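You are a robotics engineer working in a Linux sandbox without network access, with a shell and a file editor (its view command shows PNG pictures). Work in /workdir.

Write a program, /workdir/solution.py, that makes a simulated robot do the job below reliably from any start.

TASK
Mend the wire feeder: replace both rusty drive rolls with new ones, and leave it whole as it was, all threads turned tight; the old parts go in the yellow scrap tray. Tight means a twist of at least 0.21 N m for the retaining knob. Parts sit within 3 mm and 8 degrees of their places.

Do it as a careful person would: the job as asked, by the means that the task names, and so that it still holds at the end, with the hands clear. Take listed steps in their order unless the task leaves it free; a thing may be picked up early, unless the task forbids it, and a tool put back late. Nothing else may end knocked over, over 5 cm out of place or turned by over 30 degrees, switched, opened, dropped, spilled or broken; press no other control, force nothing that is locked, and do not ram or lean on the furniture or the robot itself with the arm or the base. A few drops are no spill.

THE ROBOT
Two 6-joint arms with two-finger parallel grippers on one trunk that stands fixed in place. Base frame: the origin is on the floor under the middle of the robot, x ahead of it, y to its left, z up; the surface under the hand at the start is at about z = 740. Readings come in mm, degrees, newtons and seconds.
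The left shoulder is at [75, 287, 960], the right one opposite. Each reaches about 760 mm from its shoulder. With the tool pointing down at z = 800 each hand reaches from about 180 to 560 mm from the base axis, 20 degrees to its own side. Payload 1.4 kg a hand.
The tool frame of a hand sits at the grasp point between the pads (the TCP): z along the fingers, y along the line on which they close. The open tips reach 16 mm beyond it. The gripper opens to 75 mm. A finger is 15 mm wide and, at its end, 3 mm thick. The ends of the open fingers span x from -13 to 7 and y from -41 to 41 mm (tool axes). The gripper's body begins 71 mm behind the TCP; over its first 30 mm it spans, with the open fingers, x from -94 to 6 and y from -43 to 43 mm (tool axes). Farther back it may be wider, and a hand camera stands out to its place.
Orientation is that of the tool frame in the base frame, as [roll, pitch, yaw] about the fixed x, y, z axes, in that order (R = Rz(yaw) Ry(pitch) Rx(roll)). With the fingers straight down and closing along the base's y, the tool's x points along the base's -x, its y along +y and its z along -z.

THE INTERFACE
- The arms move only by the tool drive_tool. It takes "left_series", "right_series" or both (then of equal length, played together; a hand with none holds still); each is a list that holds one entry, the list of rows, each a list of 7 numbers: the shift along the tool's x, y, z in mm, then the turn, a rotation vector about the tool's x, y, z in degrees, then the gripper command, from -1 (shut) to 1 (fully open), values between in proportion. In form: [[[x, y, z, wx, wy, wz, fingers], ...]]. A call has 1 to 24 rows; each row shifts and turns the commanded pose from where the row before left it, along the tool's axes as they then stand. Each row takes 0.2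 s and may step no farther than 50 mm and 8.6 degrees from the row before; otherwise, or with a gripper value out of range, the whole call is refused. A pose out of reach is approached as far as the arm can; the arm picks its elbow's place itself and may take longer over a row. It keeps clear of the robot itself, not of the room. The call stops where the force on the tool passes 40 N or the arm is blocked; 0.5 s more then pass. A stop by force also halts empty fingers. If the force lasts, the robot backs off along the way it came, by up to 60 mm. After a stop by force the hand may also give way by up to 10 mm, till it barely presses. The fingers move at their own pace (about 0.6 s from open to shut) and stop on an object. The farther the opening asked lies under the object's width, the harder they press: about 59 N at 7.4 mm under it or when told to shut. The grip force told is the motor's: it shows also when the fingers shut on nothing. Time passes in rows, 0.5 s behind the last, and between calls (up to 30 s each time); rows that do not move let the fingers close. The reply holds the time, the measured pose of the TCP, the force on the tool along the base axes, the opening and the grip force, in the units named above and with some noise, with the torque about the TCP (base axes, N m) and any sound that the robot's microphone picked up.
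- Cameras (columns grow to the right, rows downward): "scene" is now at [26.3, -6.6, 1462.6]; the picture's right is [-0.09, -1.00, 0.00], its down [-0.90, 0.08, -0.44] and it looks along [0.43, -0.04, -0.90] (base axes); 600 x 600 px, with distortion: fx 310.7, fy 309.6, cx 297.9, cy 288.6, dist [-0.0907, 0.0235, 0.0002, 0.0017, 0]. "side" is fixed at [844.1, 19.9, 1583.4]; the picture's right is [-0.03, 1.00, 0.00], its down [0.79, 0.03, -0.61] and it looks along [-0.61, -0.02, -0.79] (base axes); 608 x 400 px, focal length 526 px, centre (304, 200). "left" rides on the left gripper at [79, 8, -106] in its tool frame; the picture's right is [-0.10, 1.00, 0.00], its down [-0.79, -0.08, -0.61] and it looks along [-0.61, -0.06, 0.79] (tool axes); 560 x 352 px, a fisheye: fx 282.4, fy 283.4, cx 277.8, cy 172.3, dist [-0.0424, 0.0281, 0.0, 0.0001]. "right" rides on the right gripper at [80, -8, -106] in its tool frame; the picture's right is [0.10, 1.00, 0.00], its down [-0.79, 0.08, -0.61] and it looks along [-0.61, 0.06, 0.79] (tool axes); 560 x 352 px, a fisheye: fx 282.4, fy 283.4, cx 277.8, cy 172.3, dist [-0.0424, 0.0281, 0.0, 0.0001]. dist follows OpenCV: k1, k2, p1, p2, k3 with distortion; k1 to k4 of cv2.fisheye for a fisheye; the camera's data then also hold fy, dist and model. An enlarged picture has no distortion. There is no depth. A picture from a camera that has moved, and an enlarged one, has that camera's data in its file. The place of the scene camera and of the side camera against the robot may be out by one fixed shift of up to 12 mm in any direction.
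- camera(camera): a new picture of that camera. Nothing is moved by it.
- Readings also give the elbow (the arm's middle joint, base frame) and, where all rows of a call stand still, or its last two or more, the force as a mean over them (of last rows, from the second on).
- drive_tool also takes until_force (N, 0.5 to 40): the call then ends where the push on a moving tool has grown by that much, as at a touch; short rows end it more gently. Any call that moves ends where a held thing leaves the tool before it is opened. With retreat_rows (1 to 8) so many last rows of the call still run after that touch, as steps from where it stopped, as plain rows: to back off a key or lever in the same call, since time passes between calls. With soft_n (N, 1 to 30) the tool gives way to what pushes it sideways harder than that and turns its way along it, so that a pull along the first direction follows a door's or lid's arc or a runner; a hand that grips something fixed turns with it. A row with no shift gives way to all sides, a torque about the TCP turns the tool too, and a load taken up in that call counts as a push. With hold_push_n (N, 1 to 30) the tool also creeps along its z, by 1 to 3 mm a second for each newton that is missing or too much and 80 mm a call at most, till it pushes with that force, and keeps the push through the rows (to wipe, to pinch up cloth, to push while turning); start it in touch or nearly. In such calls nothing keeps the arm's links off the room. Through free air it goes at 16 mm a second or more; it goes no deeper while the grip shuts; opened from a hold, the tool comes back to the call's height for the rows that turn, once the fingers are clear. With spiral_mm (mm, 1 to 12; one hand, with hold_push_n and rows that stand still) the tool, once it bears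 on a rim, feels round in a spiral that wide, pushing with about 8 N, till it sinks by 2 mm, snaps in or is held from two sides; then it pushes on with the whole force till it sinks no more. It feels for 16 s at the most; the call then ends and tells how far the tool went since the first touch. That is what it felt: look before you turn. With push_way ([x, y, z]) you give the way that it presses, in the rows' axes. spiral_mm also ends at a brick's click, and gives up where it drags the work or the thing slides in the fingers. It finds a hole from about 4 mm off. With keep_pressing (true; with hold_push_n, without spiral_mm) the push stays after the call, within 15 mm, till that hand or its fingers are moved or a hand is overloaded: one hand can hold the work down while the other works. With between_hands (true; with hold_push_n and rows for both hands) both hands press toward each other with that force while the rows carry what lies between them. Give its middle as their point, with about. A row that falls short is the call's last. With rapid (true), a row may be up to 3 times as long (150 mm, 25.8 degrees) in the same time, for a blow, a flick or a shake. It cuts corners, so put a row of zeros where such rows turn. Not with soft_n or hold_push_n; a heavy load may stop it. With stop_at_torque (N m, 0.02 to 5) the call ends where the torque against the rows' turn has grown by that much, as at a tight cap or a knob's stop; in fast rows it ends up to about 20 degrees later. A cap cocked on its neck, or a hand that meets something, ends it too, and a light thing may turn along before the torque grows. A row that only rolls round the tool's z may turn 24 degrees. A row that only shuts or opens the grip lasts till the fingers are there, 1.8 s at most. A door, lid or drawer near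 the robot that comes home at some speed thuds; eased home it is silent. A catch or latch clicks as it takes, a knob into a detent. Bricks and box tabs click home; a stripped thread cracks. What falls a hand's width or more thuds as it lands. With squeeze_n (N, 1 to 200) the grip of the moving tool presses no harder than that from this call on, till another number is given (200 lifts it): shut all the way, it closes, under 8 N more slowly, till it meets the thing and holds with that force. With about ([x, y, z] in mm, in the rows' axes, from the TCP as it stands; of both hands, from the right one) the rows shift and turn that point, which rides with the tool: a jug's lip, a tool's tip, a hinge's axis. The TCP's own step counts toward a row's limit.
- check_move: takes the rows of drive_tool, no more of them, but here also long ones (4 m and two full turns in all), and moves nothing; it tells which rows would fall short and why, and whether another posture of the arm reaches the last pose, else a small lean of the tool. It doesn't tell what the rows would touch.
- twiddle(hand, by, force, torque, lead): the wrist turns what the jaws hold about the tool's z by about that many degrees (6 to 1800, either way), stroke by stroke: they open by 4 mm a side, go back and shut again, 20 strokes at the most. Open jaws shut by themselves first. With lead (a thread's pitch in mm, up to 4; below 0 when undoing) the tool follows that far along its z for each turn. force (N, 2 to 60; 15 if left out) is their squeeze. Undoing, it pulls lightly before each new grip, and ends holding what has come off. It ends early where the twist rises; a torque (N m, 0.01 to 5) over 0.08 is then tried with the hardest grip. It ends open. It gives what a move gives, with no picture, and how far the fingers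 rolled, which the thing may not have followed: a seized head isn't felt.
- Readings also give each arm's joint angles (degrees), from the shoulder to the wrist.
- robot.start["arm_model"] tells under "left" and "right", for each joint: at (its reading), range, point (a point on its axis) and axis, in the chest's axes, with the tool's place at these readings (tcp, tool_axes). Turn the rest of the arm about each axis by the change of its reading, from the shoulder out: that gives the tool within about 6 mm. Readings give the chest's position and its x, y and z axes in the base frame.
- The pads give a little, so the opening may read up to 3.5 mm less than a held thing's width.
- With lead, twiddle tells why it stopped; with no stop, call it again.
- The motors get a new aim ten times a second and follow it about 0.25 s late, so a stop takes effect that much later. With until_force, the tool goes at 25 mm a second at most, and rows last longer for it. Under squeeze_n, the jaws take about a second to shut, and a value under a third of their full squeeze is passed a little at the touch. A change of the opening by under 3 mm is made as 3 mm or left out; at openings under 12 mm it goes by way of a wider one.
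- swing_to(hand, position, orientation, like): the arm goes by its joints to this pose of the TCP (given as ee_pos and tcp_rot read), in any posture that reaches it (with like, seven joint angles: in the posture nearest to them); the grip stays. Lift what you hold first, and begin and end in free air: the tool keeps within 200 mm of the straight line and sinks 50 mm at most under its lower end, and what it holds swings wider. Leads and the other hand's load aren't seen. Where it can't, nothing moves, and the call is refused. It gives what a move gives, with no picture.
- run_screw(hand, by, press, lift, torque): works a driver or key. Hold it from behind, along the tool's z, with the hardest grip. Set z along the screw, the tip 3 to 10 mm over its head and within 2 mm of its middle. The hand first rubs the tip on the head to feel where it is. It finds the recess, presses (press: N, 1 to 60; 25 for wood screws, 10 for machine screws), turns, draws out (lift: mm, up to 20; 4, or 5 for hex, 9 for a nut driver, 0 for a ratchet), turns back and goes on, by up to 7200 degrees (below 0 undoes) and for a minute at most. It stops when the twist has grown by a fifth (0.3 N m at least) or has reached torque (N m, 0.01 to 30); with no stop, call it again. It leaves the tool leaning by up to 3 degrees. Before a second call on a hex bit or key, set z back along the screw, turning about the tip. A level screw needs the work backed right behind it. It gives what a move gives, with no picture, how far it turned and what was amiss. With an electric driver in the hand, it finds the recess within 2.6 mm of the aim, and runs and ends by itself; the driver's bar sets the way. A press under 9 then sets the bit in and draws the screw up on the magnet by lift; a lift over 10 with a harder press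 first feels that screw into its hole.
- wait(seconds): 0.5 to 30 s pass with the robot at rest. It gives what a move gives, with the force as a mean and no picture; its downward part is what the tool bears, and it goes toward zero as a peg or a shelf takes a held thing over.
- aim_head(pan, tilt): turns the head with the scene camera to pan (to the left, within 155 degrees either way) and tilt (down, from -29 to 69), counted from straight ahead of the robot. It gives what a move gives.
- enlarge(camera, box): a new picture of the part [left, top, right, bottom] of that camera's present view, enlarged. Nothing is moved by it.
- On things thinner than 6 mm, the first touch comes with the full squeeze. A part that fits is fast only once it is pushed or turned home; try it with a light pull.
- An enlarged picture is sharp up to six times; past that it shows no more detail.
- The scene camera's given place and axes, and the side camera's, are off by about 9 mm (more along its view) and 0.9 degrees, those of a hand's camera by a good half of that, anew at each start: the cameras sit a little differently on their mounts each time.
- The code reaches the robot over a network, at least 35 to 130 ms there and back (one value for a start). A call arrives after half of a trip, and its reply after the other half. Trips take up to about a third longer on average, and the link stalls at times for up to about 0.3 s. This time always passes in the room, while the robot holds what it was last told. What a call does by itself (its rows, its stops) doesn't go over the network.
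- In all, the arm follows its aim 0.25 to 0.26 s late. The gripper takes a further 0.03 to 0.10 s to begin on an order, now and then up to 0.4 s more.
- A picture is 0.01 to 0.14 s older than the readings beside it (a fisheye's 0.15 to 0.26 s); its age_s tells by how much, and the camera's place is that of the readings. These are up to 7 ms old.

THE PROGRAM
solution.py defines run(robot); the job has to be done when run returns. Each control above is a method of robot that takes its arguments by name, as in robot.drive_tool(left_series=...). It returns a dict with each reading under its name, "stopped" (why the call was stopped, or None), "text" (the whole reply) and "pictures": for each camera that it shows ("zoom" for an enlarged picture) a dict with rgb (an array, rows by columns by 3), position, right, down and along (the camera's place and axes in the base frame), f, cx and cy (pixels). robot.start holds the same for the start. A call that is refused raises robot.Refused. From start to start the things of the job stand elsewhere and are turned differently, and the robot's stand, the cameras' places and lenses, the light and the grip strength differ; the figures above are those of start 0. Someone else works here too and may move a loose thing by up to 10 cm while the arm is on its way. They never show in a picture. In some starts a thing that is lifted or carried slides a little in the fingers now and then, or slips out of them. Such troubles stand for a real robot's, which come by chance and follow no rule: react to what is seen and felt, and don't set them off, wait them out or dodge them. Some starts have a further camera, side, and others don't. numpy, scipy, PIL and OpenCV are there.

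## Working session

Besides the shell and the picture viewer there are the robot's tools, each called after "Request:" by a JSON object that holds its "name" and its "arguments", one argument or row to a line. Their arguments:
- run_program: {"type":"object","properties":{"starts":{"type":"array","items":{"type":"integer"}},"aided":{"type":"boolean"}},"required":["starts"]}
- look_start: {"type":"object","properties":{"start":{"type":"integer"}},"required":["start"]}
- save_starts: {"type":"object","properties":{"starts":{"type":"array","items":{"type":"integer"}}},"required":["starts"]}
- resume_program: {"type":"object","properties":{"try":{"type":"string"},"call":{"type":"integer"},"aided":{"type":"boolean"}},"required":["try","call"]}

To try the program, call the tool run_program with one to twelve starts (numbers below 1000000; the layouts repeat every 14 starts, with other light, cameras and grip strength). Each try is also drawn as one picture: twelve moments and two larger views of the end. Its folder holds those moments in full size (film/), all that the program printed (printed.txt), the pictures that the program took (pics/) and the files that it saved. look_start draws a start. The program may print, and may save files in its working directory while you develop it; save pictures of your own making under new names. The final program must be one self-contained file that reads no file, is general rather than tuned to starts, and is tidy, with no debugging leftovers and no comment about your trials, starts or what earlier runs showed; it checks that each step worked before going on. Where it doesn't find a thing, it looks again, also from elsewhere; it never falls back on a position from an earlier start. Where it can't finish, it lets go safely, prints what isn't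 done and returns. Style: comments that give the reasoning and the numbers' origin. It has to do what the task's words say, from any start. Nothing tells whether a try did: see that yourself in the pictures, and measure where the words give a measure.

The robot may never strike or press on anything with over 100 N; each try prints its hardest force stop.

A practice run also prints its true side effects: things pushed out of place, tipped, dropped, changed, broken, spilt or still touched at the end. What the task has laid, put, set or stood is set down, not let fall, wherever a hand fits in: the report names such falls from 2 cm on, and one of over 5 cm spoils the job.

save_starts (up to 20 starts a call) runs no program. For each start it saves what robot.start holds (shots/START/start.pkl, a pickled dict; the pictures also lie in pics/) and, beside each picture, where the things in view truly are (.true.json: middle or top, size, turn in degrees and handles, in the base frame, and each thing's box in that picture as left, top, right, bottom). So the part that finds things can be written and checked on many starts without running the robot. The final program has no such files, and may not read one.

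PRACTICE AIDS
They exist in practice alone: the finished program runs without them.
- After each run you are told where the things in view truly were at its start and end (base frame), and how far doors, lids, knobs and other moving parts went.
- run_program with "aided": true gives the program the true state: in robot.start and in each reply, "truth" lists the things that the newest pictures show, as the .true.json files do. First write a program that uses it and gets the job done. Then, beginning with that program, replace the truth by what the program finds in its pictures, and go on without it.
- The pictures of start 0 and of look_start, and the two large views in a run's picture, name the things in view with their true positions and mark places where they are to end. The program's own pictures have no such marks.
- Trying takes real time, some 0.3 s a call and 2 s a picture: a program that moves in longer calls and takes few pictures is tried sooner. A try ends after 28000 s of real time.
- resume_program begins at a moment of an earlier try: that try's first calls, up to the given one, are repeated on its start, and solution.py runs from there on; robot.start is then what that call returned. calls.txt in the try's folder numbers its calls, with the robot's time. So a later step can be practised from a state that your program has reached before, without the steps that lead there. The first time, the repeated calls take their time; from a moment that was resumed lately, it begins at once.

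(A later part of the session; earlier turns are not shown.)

View /workdir/pics/all_scene_0.png

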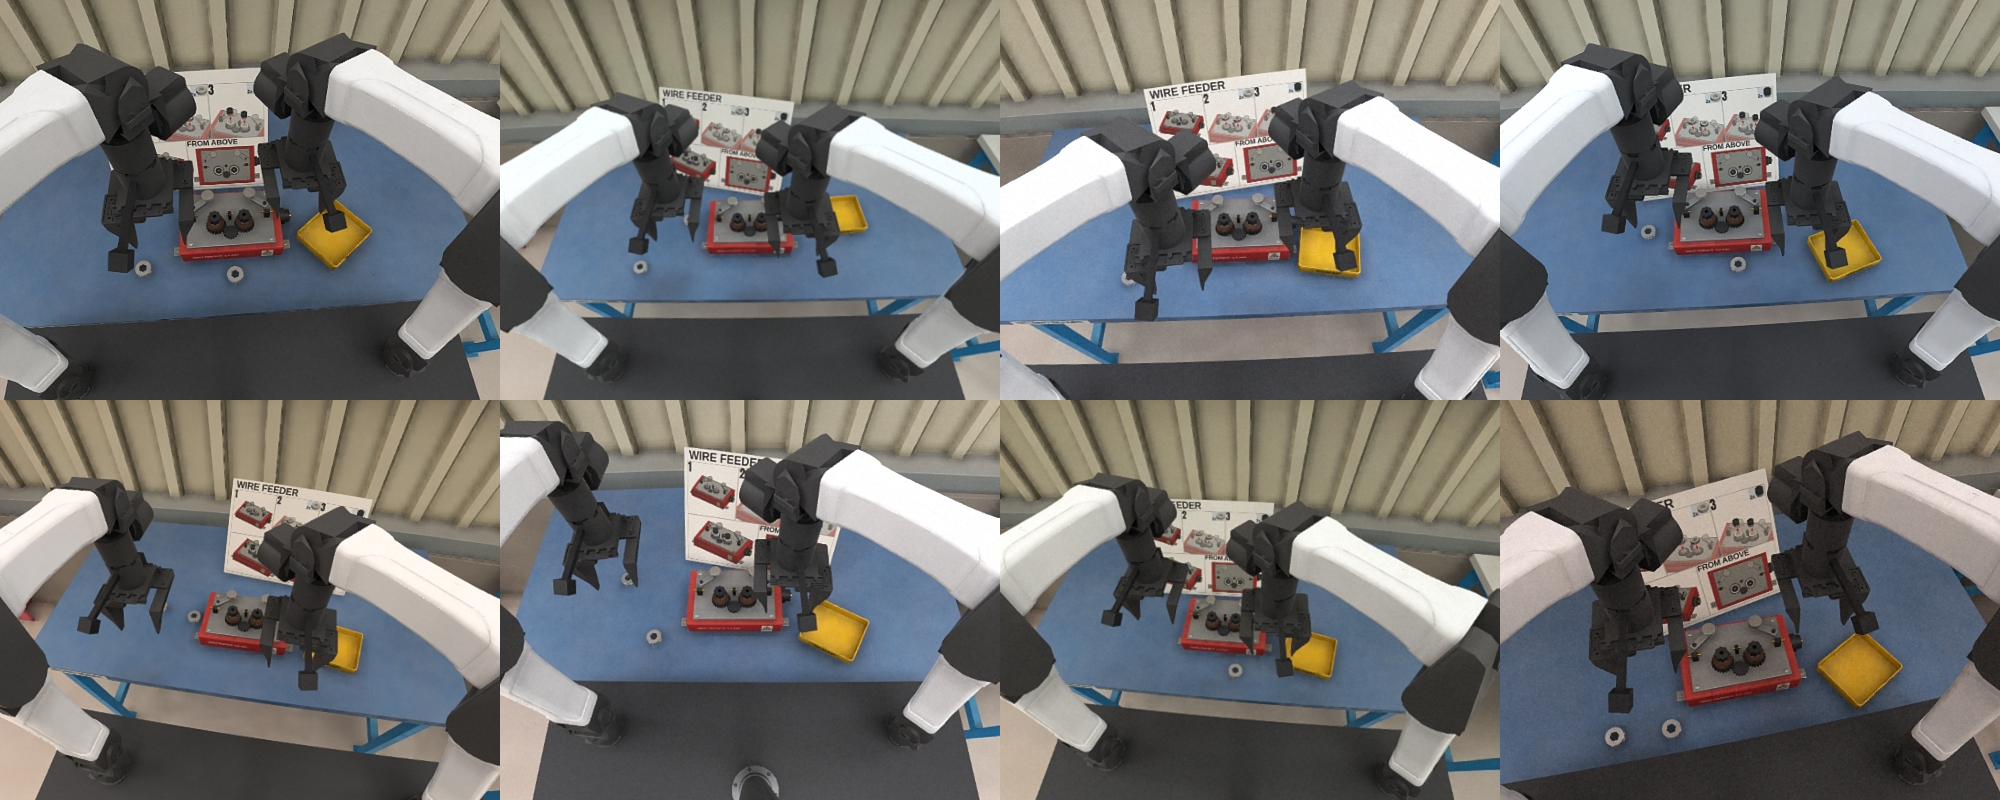

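View /workdir/pics/all_scene_1.png

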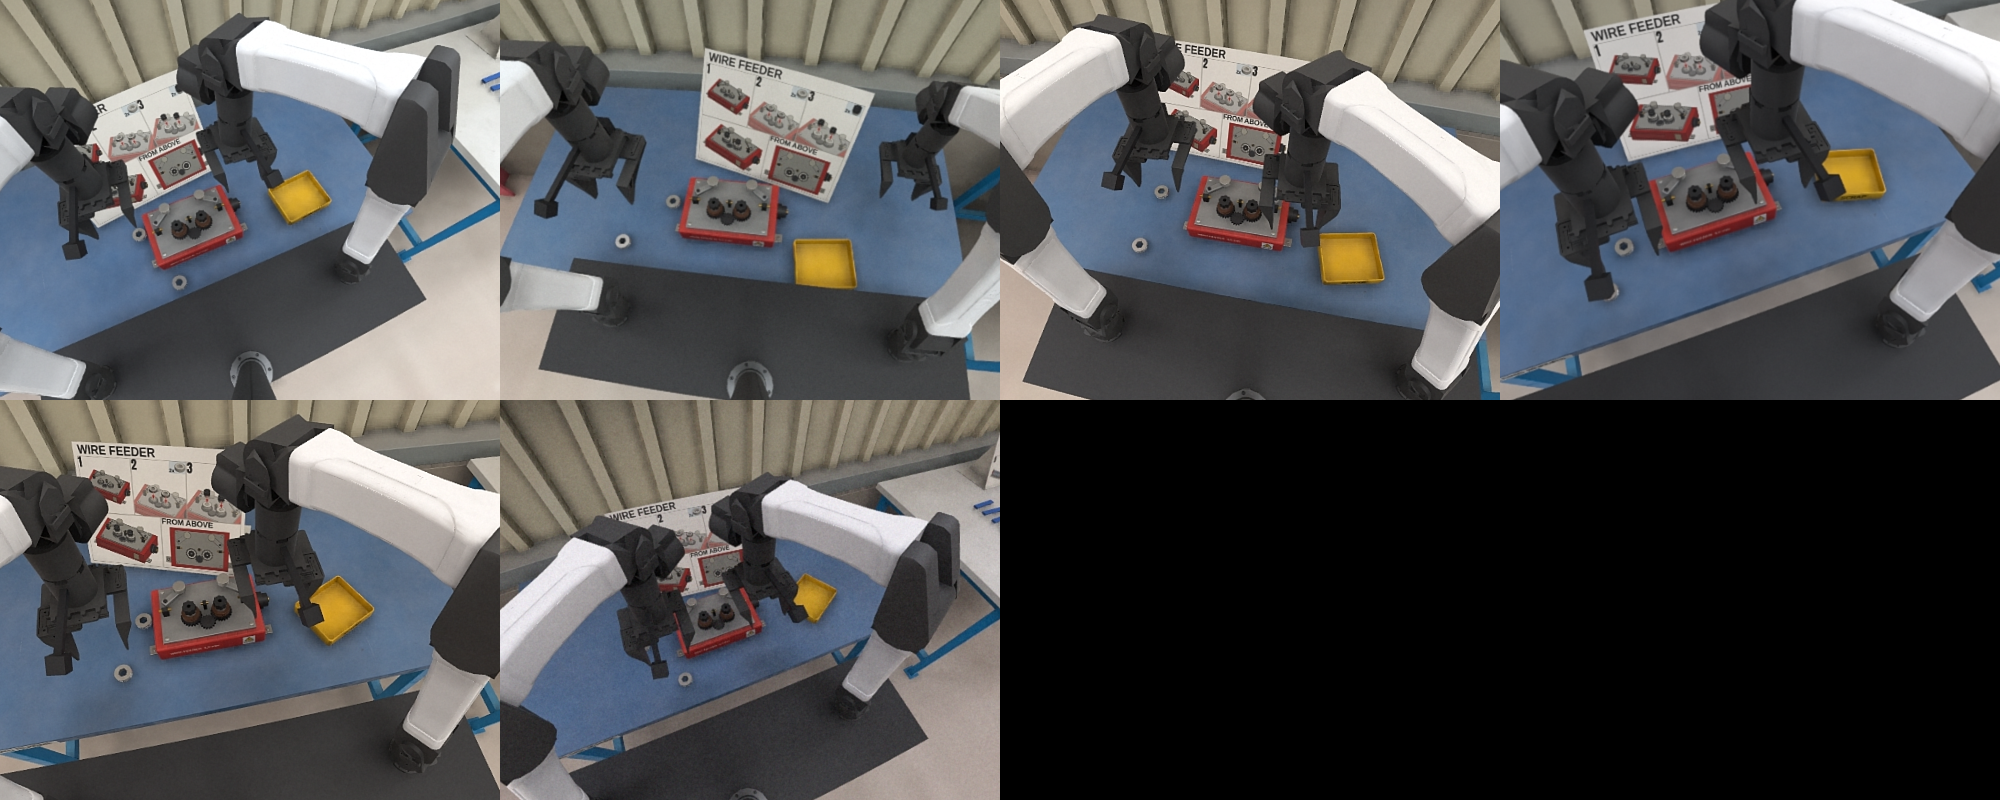

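```bash
cd /workdir; cat > solution.py <<'EOF'
import numpy as np
def run(robot):
    print([m for m in dir(robot) if not m.startswith('_')])
    r=robot.enlarge(camera='scene',box=[240,90,440,260]); print(r['text']); print({k:(v if k!='rgb' else v.shape) for k,v in r['pictures']['zoom'].items()})
    r=robot.enlarge(camera='scene',box=[245,95,345,195])
    r=robot.enlarge(camera='scene',box=[290,110,390,210])
    r=robot.enlarge(camera='scene',box=[335,120,435,220])
    r=robot.enlarge(camera='scene',box=[245,150,345,250])
    r=robot.enlarge(camera='scene',box=[300,165,400,265])
    r=robot.enlarge(camera='scene',box=[220,205,345,310])
    r=robot.enlarge(camera='scene',box=[248,230,308,290])
    print({k:(v if k!='rgb' else v.shape) for k,v in r['pictures']['zoom'].items()})
    r=robot.camera(camera='side'); print(r['text'])
    r=robot.enlarge(camera='side',box=[220,200,400,350])
    r=robot.enlarge(camera='side',box=[260,220,360,300])
EOF
```

```text
(no output)
```

Request:
{"name": "run_program", "arguments": {
  "starts": [9],
  "aided": true
}}

```text
start 9: the program ran to its end; ended at 1 s after 11 calls; force stops 0; side effects: none; picture: runs/002_start9/film.png
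truly, at the start (base frame, mm): drive roll middle [387.0, 270.0, 746.0], turned 171.0 degrees; drive roll middle [251.0, 384.0, 746.0], turned 38.0 degrees; retaining knob middle [345.0, 134.0, 835.0], turned -90.0 degrees; retaining knob middle [345.0, 66.0, 835.0], turned -90.0 degrees; rusty drive roll middle [345.0, 134.0, 817.0], turned -90.0 degrees; rusty drive roll middle [345.0, 66.0, 817.0], turned -90.0 degrees; feeder scrap top [246.0, -158.0, 744.0], turned -83.0 degrees; yellow scrap tray middle [246.0, -158.0, 755.0], turned -83.0 degrees; wire feeder leaflet middle [582.0, 7.0, 873.0], turned -105.0 degrees
truly, at the end (base frame, mm): drive roll middle [387.0, 270.0, 746.0], turned 171.0 degrees; drive roll middle [251.0, 384.0, 746.0], turned 38.0 degrees; retaining knob middle [345.0, 134.0, 835.0], turned -90.0 degrees; retaining knob middle [345.0, 66.0, 835.0], turned -90.0 degrees; rusty drive roll middle [345.0, 134.0, 817.0], turned -90.0 degrees; rusty drive roll middle [345.0, 66.0, 817.0], turned -90.0 degrees; feeder scrap top [246.0, -158.0, 744.0], turned -83.0 degrees; yellow scrap tray middle [246.0, -158.0, 755.0], turned -83.0 degrees; wire feeder leaflet middle [582.0, 7.0, 873.0], turned -105.0 degrees
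['Refused', 'start']
2.84 times; it has an f, cx and cy of its own
{'position': array([  18.4,    7.9, 1457. ]), 'right': array([ 0.1219, -0.9925,  0.    ]), 'down': array([-0.9251, -0.1136, -0.3624]), 'along': array([ 0.3597,  0.0442, -0.932 ]), 'f': 802.9, 'cx': 173.0, 'cy': 641.0, 'age_s': 0.102, 'rgb': (600, 600, 3)}
{'position': array([  18.4,    7.9, 1457. ]), 'right': array([ 0.1219, -0.9925,  0.    ]), 'down': array([-0.9251, -0.1136, -0.3624]), 'along': array([ 0.3597,  0.0442, -0.932 ]), 'f': 2800.5, 'cx': 499.0, 'cy': 586.3, 'age_s': 0.086, 'rgb': (600, 600, 3)}
taken
```

```bash
cd /workdir; ls -R runs/002_start9; cat runs/002_start9/calls.txt; cat runs/002_start9/printed.txt; cd runs/002_start9/pics; python3 -c "
import cv2,numpy as np,glob
fs=sorted(glob.glob('*zoom.png')); print(fs)
ims=[cv2.resize(cv2.imread(f),(600,600)) for f in fs[:6]]
cv2.imwrite('/workdir/pics/leaf.png',np.vstack([np.hstack(ims[:3]),np.hstack(ims[3:6])]))
ims=[cv2.imread(f) for f in fs[6:]]
print([i.shape for i in ims])
ims=[cv2.resize(i,(800,int(800*i.shape[0]/i.shape[1]))) for i in ims]
ims=[np.vstack([i,np.zeros((800-i.shape[0],800,3),np.uint8)]) for i in ims]
cv2.imwrite('/workdir/pics/feeder.png',np.vstack([np.hstack(ims[:2]),np.hstack(ims[2:4])]))
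"
```

```text
runs/002_start9:
calls.txt
film
film.png
pics
printed.txt
solution.py

runs/002_start9/film:
00_0s.png
01_0s.png
02_0s.png
03_0s.png
04_0s.png
05_0s.png
06_1s.png
07_1s.png
08_1s.png
09_1s.png
10_1s.png
11_1s.png

runs/002_start9/pics:
000_left.json
000_left.png
000_right.json
000_right.png
000_scene.json
000_scene.png
000_side.json
000_side.png
001_zoom.json
001_zoom.png
002_zoom.json
002_zoom.png
003_zoom.json
003_zoom.png
004_zoom.json
004_zoom.png
005_zoom.json
005_zoom.png
006_zoom.json
006_zoom.png
007_zoom.json
007_zoom.png
008_zoom.json
008_zoom.png
009_side.json
009_side.png
010_zoom.json
010_zoom.png
011_zoom.json
011_zoom.png
1 0.1 s enlarge
2 0.1 s enlarge
3 0.2 s enlarge
4 0.3 s enlarge
5 0.3 s enlarge
6 0.4 s enlarge
7 0.4 s enlarge
8 0.5 s enlarge
9 0.6 s camera
10 0.6 s enlarge
11 0.7 s enlarge
['Refused', 'start']
2.84 times; it has an f, cx and cy of its own
{'position': array([  18.4,    7.9, 1457. ]), 'right': array([ 0.1219, -0.9925,  0.    ]), 'down': array([-0.9251, -0.1136, -0.3624]), 'along': array([ 0.3597,  0.0442, -0.932 ]), 'f': 802.9, 'cx': 173.0, 'cy': 641.0, 'age_s': 0.102, 'rgb': (600, 600, 3)}
{'position': array([  18.4,    7.9, 1457. ]), 'right': array([ 0.1219, -0.9925,  0.    ]), 'down': array([-0.9251, -0.1136, -0.3624]), 'along': array([ 0.3597,  0.0442, -0.932 ]), 'f': 2800.5, 'cx': 499.0, 'cy': 586.3, 'age_s': 0.086, 'rgb': (600, 600, 3)}
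taken
['001_zoom.png', '002_zoom.png', '003_zoom.png', '004_zoom.png', '005_zoom.png', '006_zoom.png', '007_zoom.png', '008_zoom.png', '010_zoom.png', '011_zoom.png']
[(600, 600, 3), (600, 600, 3), (400, 608, 3), (400, 608, 3)]
```

View /workdir/pics/leaf.png

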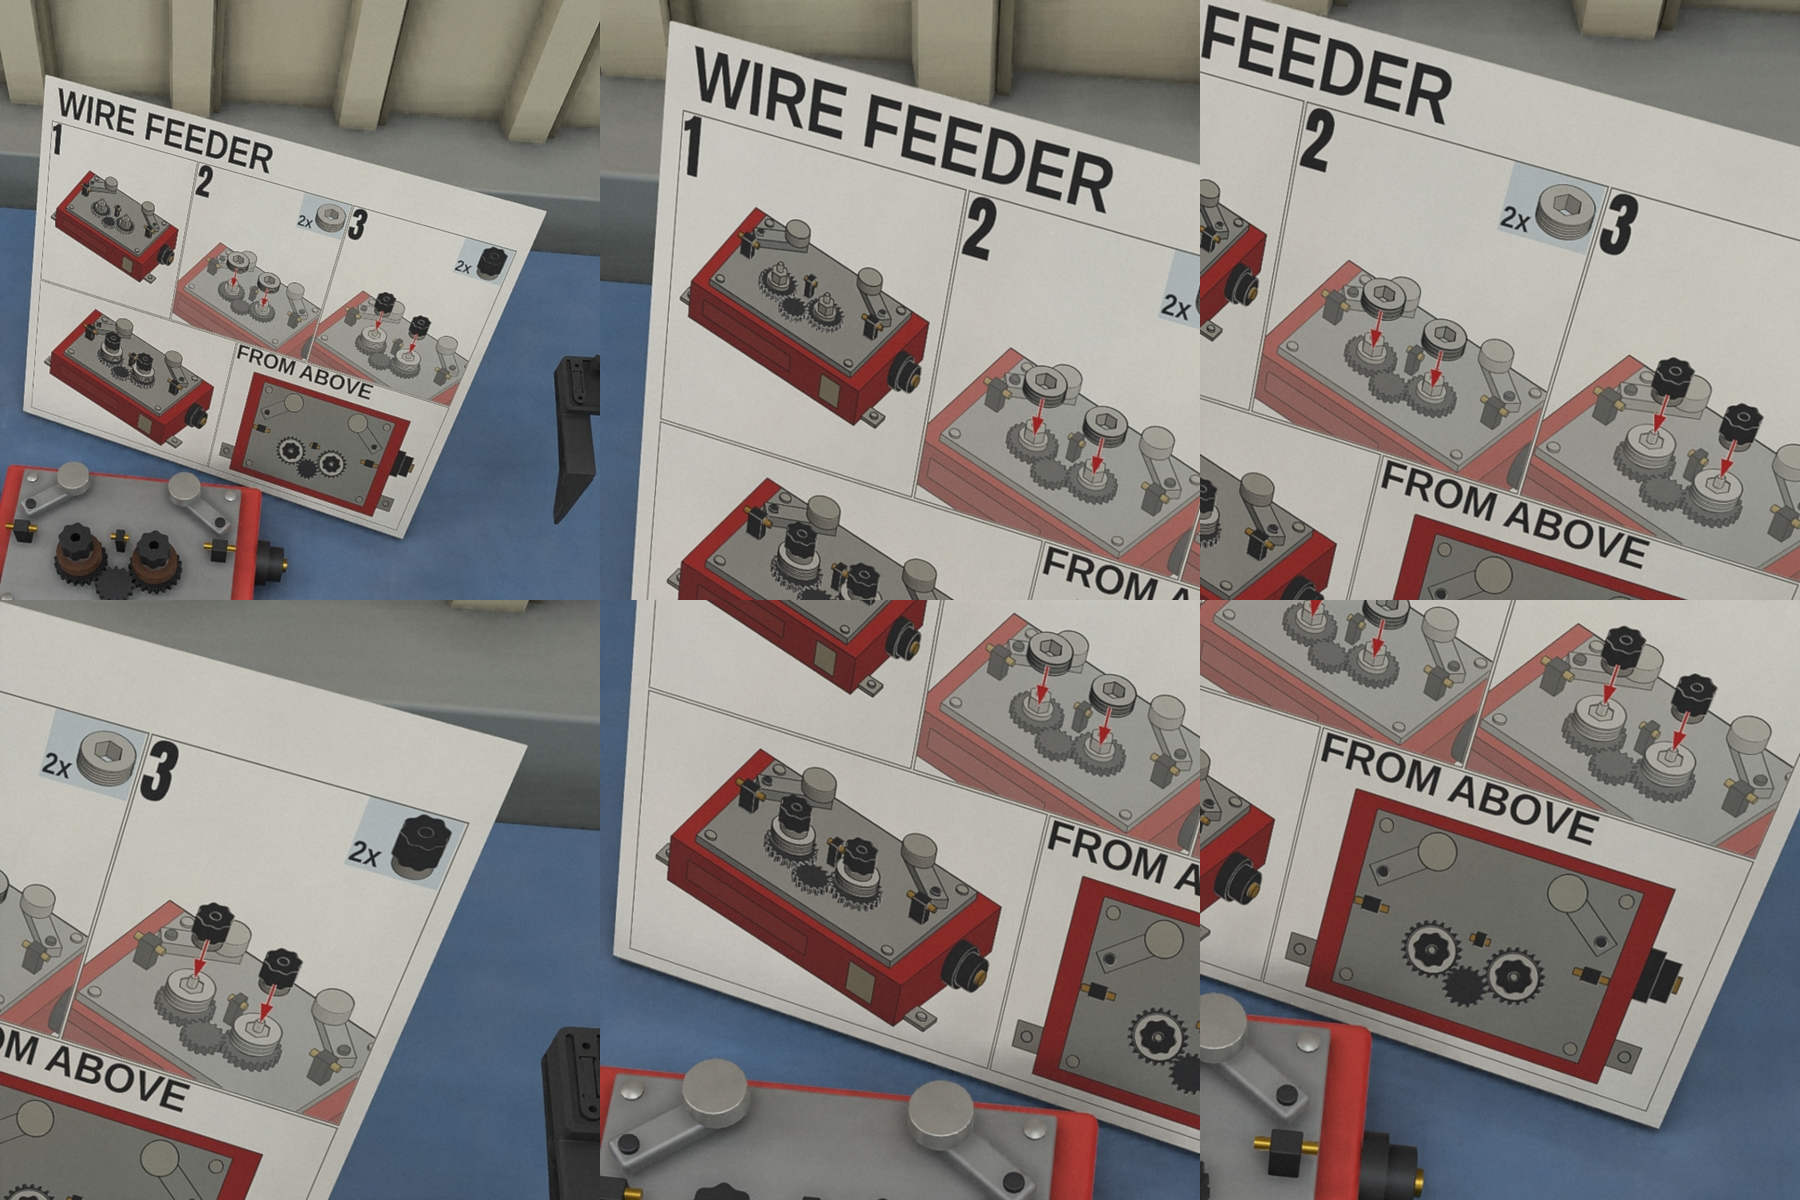

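View /workdir/pics/feeder.png

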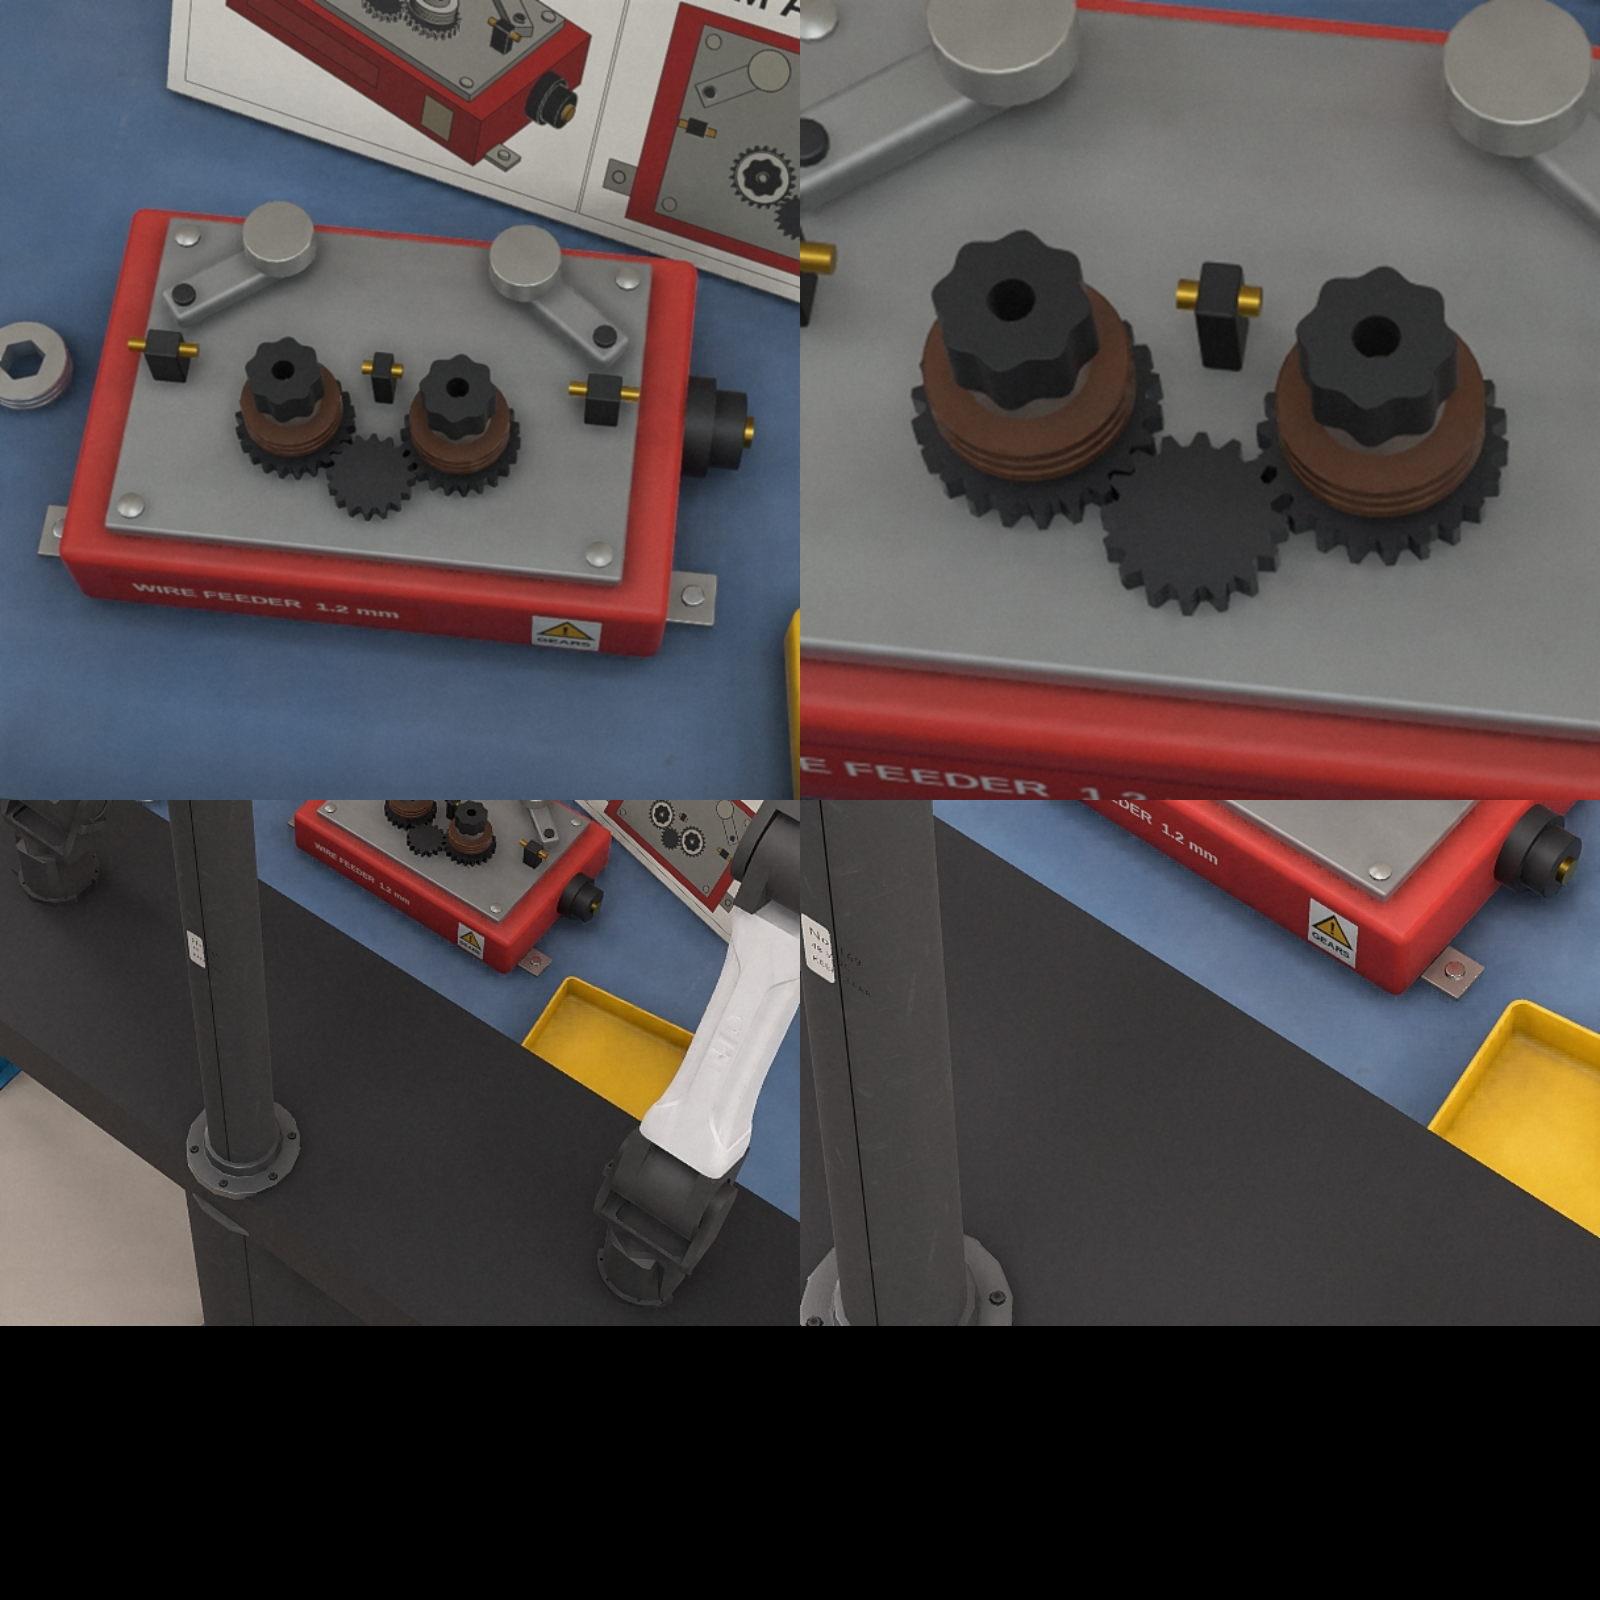

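```bash
cd /workdir; mkdir -p dev; cat > dev/base0.py <<'EOF'
import numpy as np, cv2, pickle
from scipy.spatial.transform import Rotation as Rot
np.set_printoptions(precision=2,suppress=True,linewidth=200)
def rpy2R(a): return Rot.from_euler('xyz',a,degrees=True).as_matrix()
def Rz(d): return Rot.from_euler('z',d,degrees=True).as_matrix()
def rv(R): return np.degrees(Rot.from_matrix(R).as_rotvec())
def Rv(v): return Rot.from_rotvec(np.radians(v)).as_matrix()
DOWN=np.diag([-1.,1,-1])
class Arm:
    def __init__(s,robot,side):
        s.robot=robot; s.side=side; s.take(robot.start); s.cp=s.p.copy(); s.cR=s.R.copy(); s.g=1.0
    def take(s,r):
        s.r=r; k=s.side
        s.p=np.array(r[k+'_ee_pos']); s.R=rpy2R(r[k+'_tcp_rot']); s.F=np.array(r[k+'_ft_force']); s.T=np.array(r[k+'_ft_torque']); s.w=r[k+'_width']; s.q=np.array(r[k+'_joint angles']); s.gf=r[k+'_grasp_force']
    def show(s,tag=''):
        print(f'{tag:10s} t={s.r["time"]:.1f} cmd',s.cp,'meas-cmd',s.p-s.cp,'rot',rv(s.R@s.cR.T),'F',s.F,'T',s.T,'w',s.w,s.gf,'q',s.q,s.r['stopped'])
    def to(s,p,R=None,g=None,step=30,astep=7,n=None,extra=0,**kw):
        p=np.array(p,float); R=s.cR if R is None else R
        if g is not None: s.g=g
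        w=rv(s.cR.T@R); d=p-s.cp
        n=n or max(1,int(np.ceil(max(np.linalg.norm(d)/step,np.linalg.norm(w)/astep))))
        rows=[]; Rc=s.cR
        for i in range(n):
            rows.append([float(x) for x in (*(Rc.T@d/n),*(w/n),s.g)]); Rc=Rc@Rv(w/n)
        rows+=[[0,0,0,0,0,0,s.g]]*extra
        for i in range(0,len(rows),24):
            r=s.robot.drive_tool(**{s.side+'_series':[rows[i:i+24]]},**kw); s.take(r)
        s.cp=p; s.cR=R
        return r
EOF
cat dev/base0.py > solution.py; cat >> solution.py <<'EOF'
def run(robot):
    L=Arm(robot,'left'); L.show('start')
    r=L.to([345,134,960],DOWN); L.show('above'); print(r['text']); print(r.keys(), r['pictures'].keys())
    for i in range(3):
        L.to(L.cp); L.show('zero')
    r=robot.wait(seconds=2); L.take(r); L.show('wait'); print(r['text'])
    L.to([345,134,900]); L.show('down')
    robot.camera(camera='left')
    r=robot.enlarge(camera='left',box=[140,30,420,206]); print(r['text'])
    r=robot.enlarge(camera='left',box=[230,90,330,150]); print(r['text'])
    for ax in range(3):
        for sg in (1,-1):
            for i in range(8):
                d=np.zeros(3); d[ax]=sg*1.0
                L.to(L.cp+d); L.show(f'ax{ax}')
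    r=robot.camera(camera='scene')
    print(robot.check_move(left_series=[[[-200,0,0,0,0,0,1],[-50,0,0,0,0,0,1]]])['text'])
    L.to(L.cp,g=-1,extra=4); L.show('shut')
    robot.camera(camera='left')
    r=robot.enlarge(camera='left',box=[200,110,360,230]); print(r['text'])
    L.to(L.cp,g=0,extra=4); L.show('half')
    robot.camera(camera='left')
    r=robot.enlarge(camera='left',box=[200,110,360,230]); print(r['text'])
EOF
```

```text
(no output)
```

Request:
{"name": "run_program", "arguments": {
  "starts": [9],
  "aided": true
}}

```text
start 9: the program ran to its end; ended at 49 s after 65 calls; force stops 0; side effects: none; picture: runs/003_start9/film.png
truly, at the start (base frame, mm): drive roll middle [387.0, 270.0, 746.0], turned 171.0 degrees; drive roll middle [251.0, 384.0, 746.0], turned 38.0 degrees; retaining knob middle [345.0, 134.0, 835.0], turned -90.0 degrees; retaining knob middle [345.0, 66.0, 835.0], turned -90.0 degrees; rusty drive roll middle [345.0, 134.0, 817.0], turned -90.0 degrees; rusty drive roll middle [345.0, 66.0, 817.0], turned -90.0 degrees; feeder scrap top [246.0, -158.0, 744.0], turned -83.0 degrees; yellow scrap tray middle [246.0, -158.0, 755.0], turned -83.0 degrees; wire feeder leaflet middle [582.0, 7.0, 873.0], turned -105.0 degrees
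truly, at the end (base frame, mm): drive roll middle [387.0, 270.0, 746.0], turned 171.0 degrees; drive roll middle [251.0, 384.0, 746.0], turned 38.0 degrees; retaining knob middle [345.0, 134.0, 835.0], turned -90.0 degrees; retaining knob middle [345.0, 66.0, 835.0], turned -90.0 degrees; rusty drive roll middle [345.0, 134.0, 817.0], turned -90.0 degrees; rusty drive roll middle [345.0, 66.0, 817.0], turned -90.0 degrees; feeder scrap top [246.0, -158.0, 744.0], turned -83.0 degrees; yellow scrap tray middle [246.0, -158.0, 755.0], turned -83.0 degrees; wire feeder leaflet middle [582.0, 7.0, 873.0], turned -105.0 degrees
        t=37.6 cmd [345. 134. 907.] meas-cmd [-0.1  1.  -2.2] rot [ 0.1  0.4 -0. ] F [-0.8  0.3 -1.1] T [-0.01  0.01 -0.01] w 75.0 0.1 q [26.6 23.2  0.  93.8 63.4 89.9 26.6] None
ax2        t=38.4 cmd [345. 134. 908.] meas-cmd [-0.3  0.8 -3.1] rot [ 0.1  0.4 -0. ] F [-1.2  1.3 -0.1] T [-0.01  0.   -0.01] w 75.0 0.0 q [26.6 23.2  0.  93.8 63.4 89.9 26.7] None
ax2        t=39.1 cmd [345. 134. 907.] meas-cmd [-0.3  0.7 -2.1] rot [ 0.1  0.4 -0. ] F [ 0.4  0.2 -0.6] T [ 0.   -0.01  0.03] w 75.0 0.0 q [26.6 23.2  0.  93.8 63.4 89.9 26.7] None
ax2        t=39.9 cmd [345. 134. 906.] meas-cmd [-0.1  0.8 -1.1] rot [ 0.1  0.4 -0. ] F [ 0.  -0.5 -0.6] T [ 0.03  0.   -0.01] w 75.0 0.0 q [26.6 23.2  0.  93.8 63.4 89.9 26.7] None
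ax2        t=40.7 cmd [345. 134. 905.] meas-cmd [ 0.4  0.5 -0.3] rot [0.  0.3 0. ] F [ 0.7 -0.2  0.2] T [ 0.04  0.01 -0.02] w 75.0 0.1 q [26.6 23.2  0.  93.8 63.2 89.9 26.7] None
ax2        t=41.4 cmd [345. 134. 904.] meas-cmd [0.3 0.5 0.7] rot [0.  0.3 0. ] F [ 0.7 -0.4  0. ] T [ 0.02  0.03 -0.01] w 75.0 0.0 q [26.6 23.2  0.  93.8 63.2 89.9 26.7] None
ax2        t=42.2 cmd [345. 134. 903.] meas-cmd [ 1.3 -0.1  1.3] rot [-0.1  0.  -0. ] F [1.1 0.2 1. ] T [-0.04  0.04  0.03] w 75.0 0.0 q [26.6 23.2  0.  93.9 62.9 89.9 26.7] None
ax2        t=42.9 cmd [345. 134. 902.] meas-cmd [1.3 0.  2.1] rot [-0.1  0.  -0. ] F [ 0.5 -0.1  0.2] T [ 0.04  0.01 -0.01] w 75.0 0.0 q [26.6 23.2  0.  93.9 62.8 89.9 26.7] None
ax2        t=43.7 cmd [345. 134. 901.] meas-cmd [ 1.4 -0.2  2.1] rot [-0.1  0.  -0. ] F [ 0.  -0.6  0.3] T [ 0.    0.02 -0.01] w 75.0 0.1 q [26.6 23.2  0.  94.1 62.6 89.9 26.7] None
ax2        t=44.5 cmd [345. 134. 900.] meas-cmd [1.1 0.  2.3] rot [-0.1 -0.1 -0. ] F [ 0.  -0.9 -0.2] T [-0.03  0.01 -0.01] w 75.0 0.0 q [26.6 23.2  0.  94.3 62.4 89.9 26.7] None
left hand would fall short: row 1, 2 (row 1: joint 4 at its end (1 is at the shoulder); short by 61.0 mm and 0.0 degrees; no clear posture reaches the last pose from here; it does with the tool turned by [0.0, -30.0, 0.0] degrees about the base axes)
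shut       t=46.5 cmd [345. 134. 900.] meas-cmd [1.3 0.1 1.4] rot [-0.1 -0.2 -0. ] F [-0.2  0.3 -0.3] T [-0.01  0.02  0.02] w 0.0 42.6 q [26.7 23.2  0.  94.5 62.1 90.  26.7] None
3.33 times; it has an f, cx and cy of its own
half       t=48.4 cmd [345. 134. 900.] meas-cmd [1.3 0.1 1.3] rot [-0.1 -0.2 -0. ] F [-0.3  0.2  1.1] T [ 0.03 -0.02  0.02] w 38.0 0.0 q [26.7 23.2  0.  94.5 62.1 90.  26.7] None
3.33 times; it has an f, cx and cy of its own
```

```bash
cd /workdir/runs/003_start9; cut -c1-150 printed.txt | head -75; ls pics
```

```text
start      t=0.0 cmd [ 257.8  299.7 1001.2] meas-cmd [0. 0. 0.] rot [0. 0. 0.] F [0.  0.4 0.5] T [0.03 0.   0.  ] w 75.0 0.1 q [  0.3  -6.3   0.  105.
above      t=2.0 cmd [345. 134. 960.] meas-cmd [-2.5  2.   0.3] rot [ 0.2  0.5 -0. ] F [-1.2  0.3 -0.6] T [-0.02  0.    0.  ] w 75.0 0.0 q [26.6 21.2 
time: 2.0
left_ee_pos: [342.5, 136.0, 960.3]
left_tcp_rot: [179.8, -0.5, -180.0]
left_ft_force: [-1.2, 0.3, -0.6]
left_ft_torque: [-0.02, 0.0, 0.0]
left_width: 75.0
left_grasp_force: 0.0
left_joint angles: [26.6, 21.2, 0.0, 83.8, 75.5, 89.9, 26.6]
left_elbow: [162.9, 247.9, 1206.2]
right_ee_pos: [397.0, -304.0, 884.1]
right_tcp_rot: [-179.5, 0.0, -180.0]
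right_ft_force: [0.4, 0.9, -0.3]
right_ft_torque: [0.01, -0.01, -0.02]
right_width: 75.0
right_grasp_force: 0.0
right_joint angles: [-0.4, 26.8, 0.0, 93.3, 59.9, 90.5, -0.3]
right_elbow: [199.0, -301.1, 1196.1]
left joints allow a turn about the tool's z of: [150.0, -90.0]
chest position: [0.1, -0.0, 960.3]
chest axes: [[1.0, 0.0, 0.0], [0.0, 1.0, 0.0], [0.0, 0.0, 1.0]]
head pan, tilt: [7.0, 68.8]
dict_keys(['stopped', 'text', 'time', 'left_ee_pos', 'left_tcp_rot', 'left_ft_force', 'left_ft_torque', 'left_width', 'left_grasp_force', 'left_joint 
zero       t=2.7 cmd [345. 134. 960.] meas-cmd [-2.4  1.9  0.4] rot [ 0.2  0.5 -0. ] F [-0.6  0.2 -0.6] T [-0.03  0.02 -0.01] w 75.0 0.1 q [26.6 21.2 
zero       t=3.5 cmd [345. 134. 960.] meas-cmd [-2.4  1.9  0.4] rot [ 0.2  0.5 -0. ] F [-1.8  0.8 -0.9] T [-0.03  0.01 -0.03] w 75.0 0.0 q [26.7 21.2 
zero       t=4.3 cmd [345. 134. 960.] meas-cmd [-2.4  1.8  0.4] rot [ 0.2  0.5 -0. ] F [-0.5  0.8 -0.2] T [-0.01 -0.01 -0.01] w 75.0 0.0 q [26.7 21.2 
wait       t=6.8 cmd [345. 134. 960.] meas-cmd [-2.3  1.7  0.4] rot [ 0.1  0.4 -0. ] F [-0.5  0.8 -0.5] T [ 0.01 -0.03 -0.02] w 75.0 0.0 q [26.7 21.2 
time: 6.8
left_ee_pos: [342.7, 135.7, 960.4]
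left_tcp_rot: [179.9, -0.4, -180.0]
left_ft_force: [-0.5, 0.8, -0.5]
left_mean force: [-0.86, 0.62, -0.36]
left_ft_torque: [0.01, -0.03, -0.02]
left_width: 75.0
left_grasp_force: 0.0
left_joint angles: [26.7, 21.2, 0.0, 83.8, 75.4, 89.9, 26.6]
left_elbow: [162.9, 247.9, 1206.2]
right_ee_pos: [397.0, -304.0, 884.1]
right_tcp_rot: [-179.5, 0.0, -180.0]
right_ft_force: [-0.2, -0.2, 0.0]
right_mean force: [-0.02, 0.11, 0.07]
right_ft_torque: [0.0, 0.01, -0.03]
right_width: 75.0
right_grasp_force: 0.0
right_joint angles: [-0.3, 26.8, 0.0, 93.3, 59.9, 90.5, -0.3]
right_elbow: [199.0, -301.1, 1196.1]
chest position: [0.1, -0.0, 960.3]
chest axes: [[1.0, 0.0, 0.0], [0.0, 1.0, 0.0], [0.0, 0.0, 1.0]]
head pan, tilt: [7.0, 68.8]
down       t=7.8 cmd [345. 134. 900.] meas-cmd [ 1.5 -0.4  5.7] rot [-0.2 -0.4 -0. ] F [ 0.  -0.3  0.4] T [ 0.02 -0.03  0.  ] w 75.0 0.0 q [26.7 22.9 
1.62 times; it has an f, cx and cy of its own
5.36 times; it has an f, cx and cy of its own
ax0        t=8.7 cmd [346. 134. 900.] meas-cmd [ 0.5 -0.9  5. ] rot [-0.2 -0.3 -0. ] F [-0.5 -0.3  0.3] T [0.06 0.02 0.01] w 75.0 0.0 q [26.7 23.   0.
ax0        t=9.6 cmd [347. 134. 900.] meas-cmd [ 0.9 -0.1  3.2] rot [-0.3 -0.2  0.2] F [ 0.  -0.7  0.3] T [ 0.01  0.01 -0.01] w 75.0 0.1 q [26.5 23.3 
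ax0        t=10.3 cmd [348. 134. 900.] meas-cmd [-0.6 -1.   2.8] rot [-0.2 -0.1 -0. ] F [-1.4  0.5 -0.3] T [-0.02  0.01  0.02] w 75.0 0.1 q [26.7 23.5
ax0        t=11.1 cmd [349. 134. 900.] meas-cmd [-1.3 -0.4  2.4] rot [-0.2 -0.1  0.1] F [-0.1  0.8 -0.1] T [ 0.    0.   -0.01] w 75.0 0.1 q [26.6 23.5
ax0        t=11.8 cmd [350. 134. 900.] meas-cmd [-1.6  0.1  1.5] rot [-0.1  0.1  0.1] F [ 0.  -0.7 -0.8] T [0.   0.03 0.01] w 75.0 0.2 q [26.5 23.8  0
ax0        t=12.6 cmd [351. 134. 900.] meas-cmd [-2.5  0.1  1. ] rot [-0.   0.1  0.1] F [-1.5 -0.9 -1. ] T [0.02 0.01 0.02] w 75.0 0.0 q [26.5 23.9  0
ax0        t=13.3 cmd [352. 134. 900.] meas-cmd [-2.  -0.4  1. ] rot [-0.1 -0.   0.1] F [-2.2  0.3 -0.1] T [0.03 0.01 0.01] w 75.0 0.1 q [26.4 24.1  0
ax0        t=14.1 cmd [353. 134. 900.] meas-cmd [-1.7 -0.6  1.3] rot [-0.2 -0.1  0.1] F [-0.3 -0.7  1.7] T [0.02 0.01 0.02] w 75.0 0.1 q [26.4 24.2  0
ax0        t=14.9 cmd [352. 134. 900.] meas-cmd [-0.8 -0.7  1.3] rot [-0.2 -0.1  0.1] F [-1.3 -0.3 -0.7] T [ 0.02 -0.01  0.01] w 75.0 0.0 q [26.4 24.2
ax0        t=15.6 cmd [351. 134. 900.] meas-cmd [ 0.2 -0.7  1.3] rot [-0.2 -0.1  0.1] F [ 0.  -0.2  0.3] T [-0.01  0.01  0.  ] w 75.0 0.0 q [26.4 24.2
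ax0        t=16.4 cmd [350. 134. 900.] meas-cmd [ 1.2 -0.8  1.3] rot [-0.2 -0.1  0.1] F [ 0.  -0.2 -0.6] T [ 0.    0.   -0.01] w 75.0 0.0 q [26.4 24.2
ax0        t=17.2 cmd [349. 134. 900.] meas-cmd [ 1.6 -0.8  1.2] rot [-0.1  0.  -0. ] F [ 0.3 -0.3  0.1] T [-0.02 -0.03 -0.02] w 75.0 0.1 q [26.4 24.2
ax0        t=17.9 cmd [348. 134. 900.] meas-cmd [-0.4 -0.1 -1. ] rot [ 0.1  0.4 -0.1] F [ 0.3 -0.6 -0.4] T [ 0.03 -0.01 -0.01] w 75.0 0.0 q [26.6 24.2
ax0        t=18.7 cmd [347. 134. 900.] meas-cmd [-0.1  0.  -1.3] rot [ 0.1  0.5 -0.1] F [0.8 0.  0.6] T [ 0.02  0.02 -0.01] w 75.0 0.1 q [26.6 24.2  0
ax0        t=19.4 cmd [346. 134. 900.] meas-cmd [-0.1  0.3 -2.3] rot [ 0.2  0.6 -0.1] F [ 1.3 -0.6 -0.5] T [ 0.    0.   -0.03] w 75.0 0.0 q [26.6 24.1
ax0        t=20.2 cmd [345. 134. 900.] meas-cmd [ 0.9  0.3 -2.3] rot [ 0.2  0.6 -0.1] F [1.7 0.1 1.4] T [ 0.04  0.02 -0.01] w 75.0 0.1 q [26.6 24.1  0
ax1        t=20.9 cmd [345. 135. 900.] meas-cmd [ 0.   0.  -2.7] rot [ 0.2  0.6 -0.1] F [0.6 0.5 0.9] T [-0.01  0.01 -0.02] w 75.0 0.0 q [26.6 23.9  0
ax1        t=21.7 cmd [345. 136. 900.] meas-cmd [ 0.3 -0.6 -2.6] rot [ 0.2  0.6 -0. ] F [0.4 0.3 0.8] T [-0.01  0.02 -0.01] w 75.0 0.0 q [26.5 23.9  0
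ax1        t=22.5 cmd [345. 137. 900.] meas-cmd [ 0.4 -1.2 -2. ] rot [ 0.1  0.5 -0. ] F [ 0.6 -0.9  0.3] T [ 0.04 -0.01  0.03] w 75.0 0.0 q [26.4 23.8
ax1        t=23.2 cmd [345. 138. 900.] meas-cmd [ 0.1 -1.4 -2.6] rot [0.2 0.6 0.1] F [ 1.  -1.   0.3] T [ 0.02  0.   -0.02] w 75.0 0.0 q [26.4 23.7  0
ax1        t=24.0 cmd [345. 139. 900.] meas-cmd [ 0.3 -1.9 -2.5] rot [0.2 0.6 0.1] F [ 0.6 -0.9  0.3] T [0.01 0.02 0.01] w 75.0 0.1 q [26.3 23.7  0.  
ax1        t=24.7 cmd [345. 140. 900.] meas-cmd [-0.7 -1.1 -2.7] rot [0.2 0.6 0.1] F [ 0.1 -0.8 -0.2] T [0.   0.   0.02] w 75.0 0.0 q [26.1 23.4  0.  
000_left.json
000_left.png
000_right.json
000_right.png
000_scene.json
000_scene.png
000_side.json
000_side.png
008_left.json
008_left.png
009_zoom.json
009_zoom.png
010_zoom.json
010_zoom.png
066_scene.json
066_scene.png
069_left.json
069_left.png
070_zoom.json
070_zoom.png
072_left.json
072_left.png
073_zoom.json
073_zoom.png
```

```bash
cd /workdir/runs/003_start9; grep dict_keys printed.txt; cd pics; cat 009_zoom.json; echo; cat 010_zoom.json; echo; cat 008_left.json; python3 -c "
import cv2,numpy as np,glob
ims=[cv2.imread(f) for f in ['008_left.png','009_zoom.png','010_zoom.png','069_left.png','070_zoom.png','073_zoom.png']]
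print([i.shape for i in ims])
cv2.imwrite('/workdir/pics/v.png',np.vstack([np.hstack(ims[:3]),np.hstack(ims[3:6])]))
"
```

```text
dict_keys(['stopped', 'text', 'time', 'left_ee_pos', 'left_tcp_rot', 'left_ft_force', 'left_ft_torque', 'left_width', 'left_grasp_force', 'left_joint angles', 'left_elbow', 'right_ee_pos', 'right_tcp_rot', 'right_ft_force', 'right_ft_torque', 'right_width', 'right_grasp_force', 'right_joint angles', 'right_elbow', "left joints allow a turn about the tool's z of", 'chest position', 'chest axes', 'head pan, tilt', 'truth', 'pictures']) dict_keys([])
{"position": [267.1, 141.0, 1010.2], "right": [0.0971, 0.9953, -0.0026], "down": [0.7825, -0.0749, 0.6182], "along": [0.6151, -0.062, -0.7861], "f": 458.1, "cx": 274.4, "cy": 391.8, "age_s": 0.177}
{"position": [267.0, 140.9, 1010.3], "right": [0.0976, 0.9952, -0.0026], "down": [0.7824, -0.0752, 0.6182], "along": [0.6151, -0.0624, -0.786], "f": 1512.9, "cx": 267.1, "cy": 569.3, "age_s": 0.181}
{"position": [267.1, 141.1, 1010.2], "right": [0.0968, 0.9953, -0.0026], "down": [0.7825, -0.0746, 0.6181], "along": [0.6151, -0.0618, -0.7861], "f": 282.4, "cx": 277.8, "cy": 172.3, "fy": 283.4, "dist": [-0.0424, 0.0281, 0.0, 0.0001], "model": "fisheye", "age_s": 0.161}[(352, 560, 3), (560, 560, 3), (560, 560, 3), (352, 560, 3), (560, 560, 3), (560, 560, 3)]Traceback (most recent call last):
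  File "<string>", line 5, in <module>
    cv2.imwrite('/workdir/pics/v.png',np.vstack([np.hstack(ims[:3]),np.hstack(ims[3:6])]))
                                                 ~~~~~~~~~^^^^^^^^^
    return _nx.concatenate(arrs, 1, dtype=dtype, casting=casting)
           ~~~~~~~~~~~~~~~^^^^^^^^^^^^^^^^^^^^^^^^^^^^^^^^^^^^^^^
ValueError: all the input array dimensions except for the concatenation axis must match exactly, but along dimension 0, the array at index 0 has size 352 and the array at index 1 has size 560
```

View /workdir/pics/v.png

```text
The path /workdir/pics/v.png does not exist. Please provide a valid path.
```

```bash
cd /workdir; cat > dev/mont.py <<'EOF'
#!/usr/bin/env python3
# usage: mont.py cols size files...
import sys,cv2,numpy as np,os
def mont(files,cols=3,size=560,out='/workdir/pics/v.png'):
    ims=[]
    for f in files:
        im=cv2.imread(f) if isinstance(f,str) else f
        k=size/max(im.shape[:2]); im=cv2.resize(im,None,fx=k,fy=k,interpolation=cv2.INTER_AREA if k<1 else cv2.INTER_CUBIC)
        c=np.zeros((size,size,3),np.uint8); c[:im.shape[0],:im.shape[1]]=im[:size,:size]
        if isinstance(f,str): cv2.putText(c,os.path.basename(f)[:-4],(4,14),0,0.5,(0,255,255),1)
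        ims.append(c)
    while len(ims)%cols: ims.append(np.zeros((size,size,3),np.uint8))
    cv2.imwrite(out,np.vstack([np.hstack(ims[i:i+cols]) for i in range(0,len(ims),cols)]))
if __name__=='__main__': mont(sys.argv[3:],int(sys.argv[1]),int(sys.argv[2]))
EOF
chmod +x dev/mont.py; cd runs/003_start9/pics; ../../../dev/mont.py 3 560 008_left.png 009_zoom.png 010_zoom.png 069_left.png 070_zoom.png 073_zoom.png
```

```text
(no output)
```

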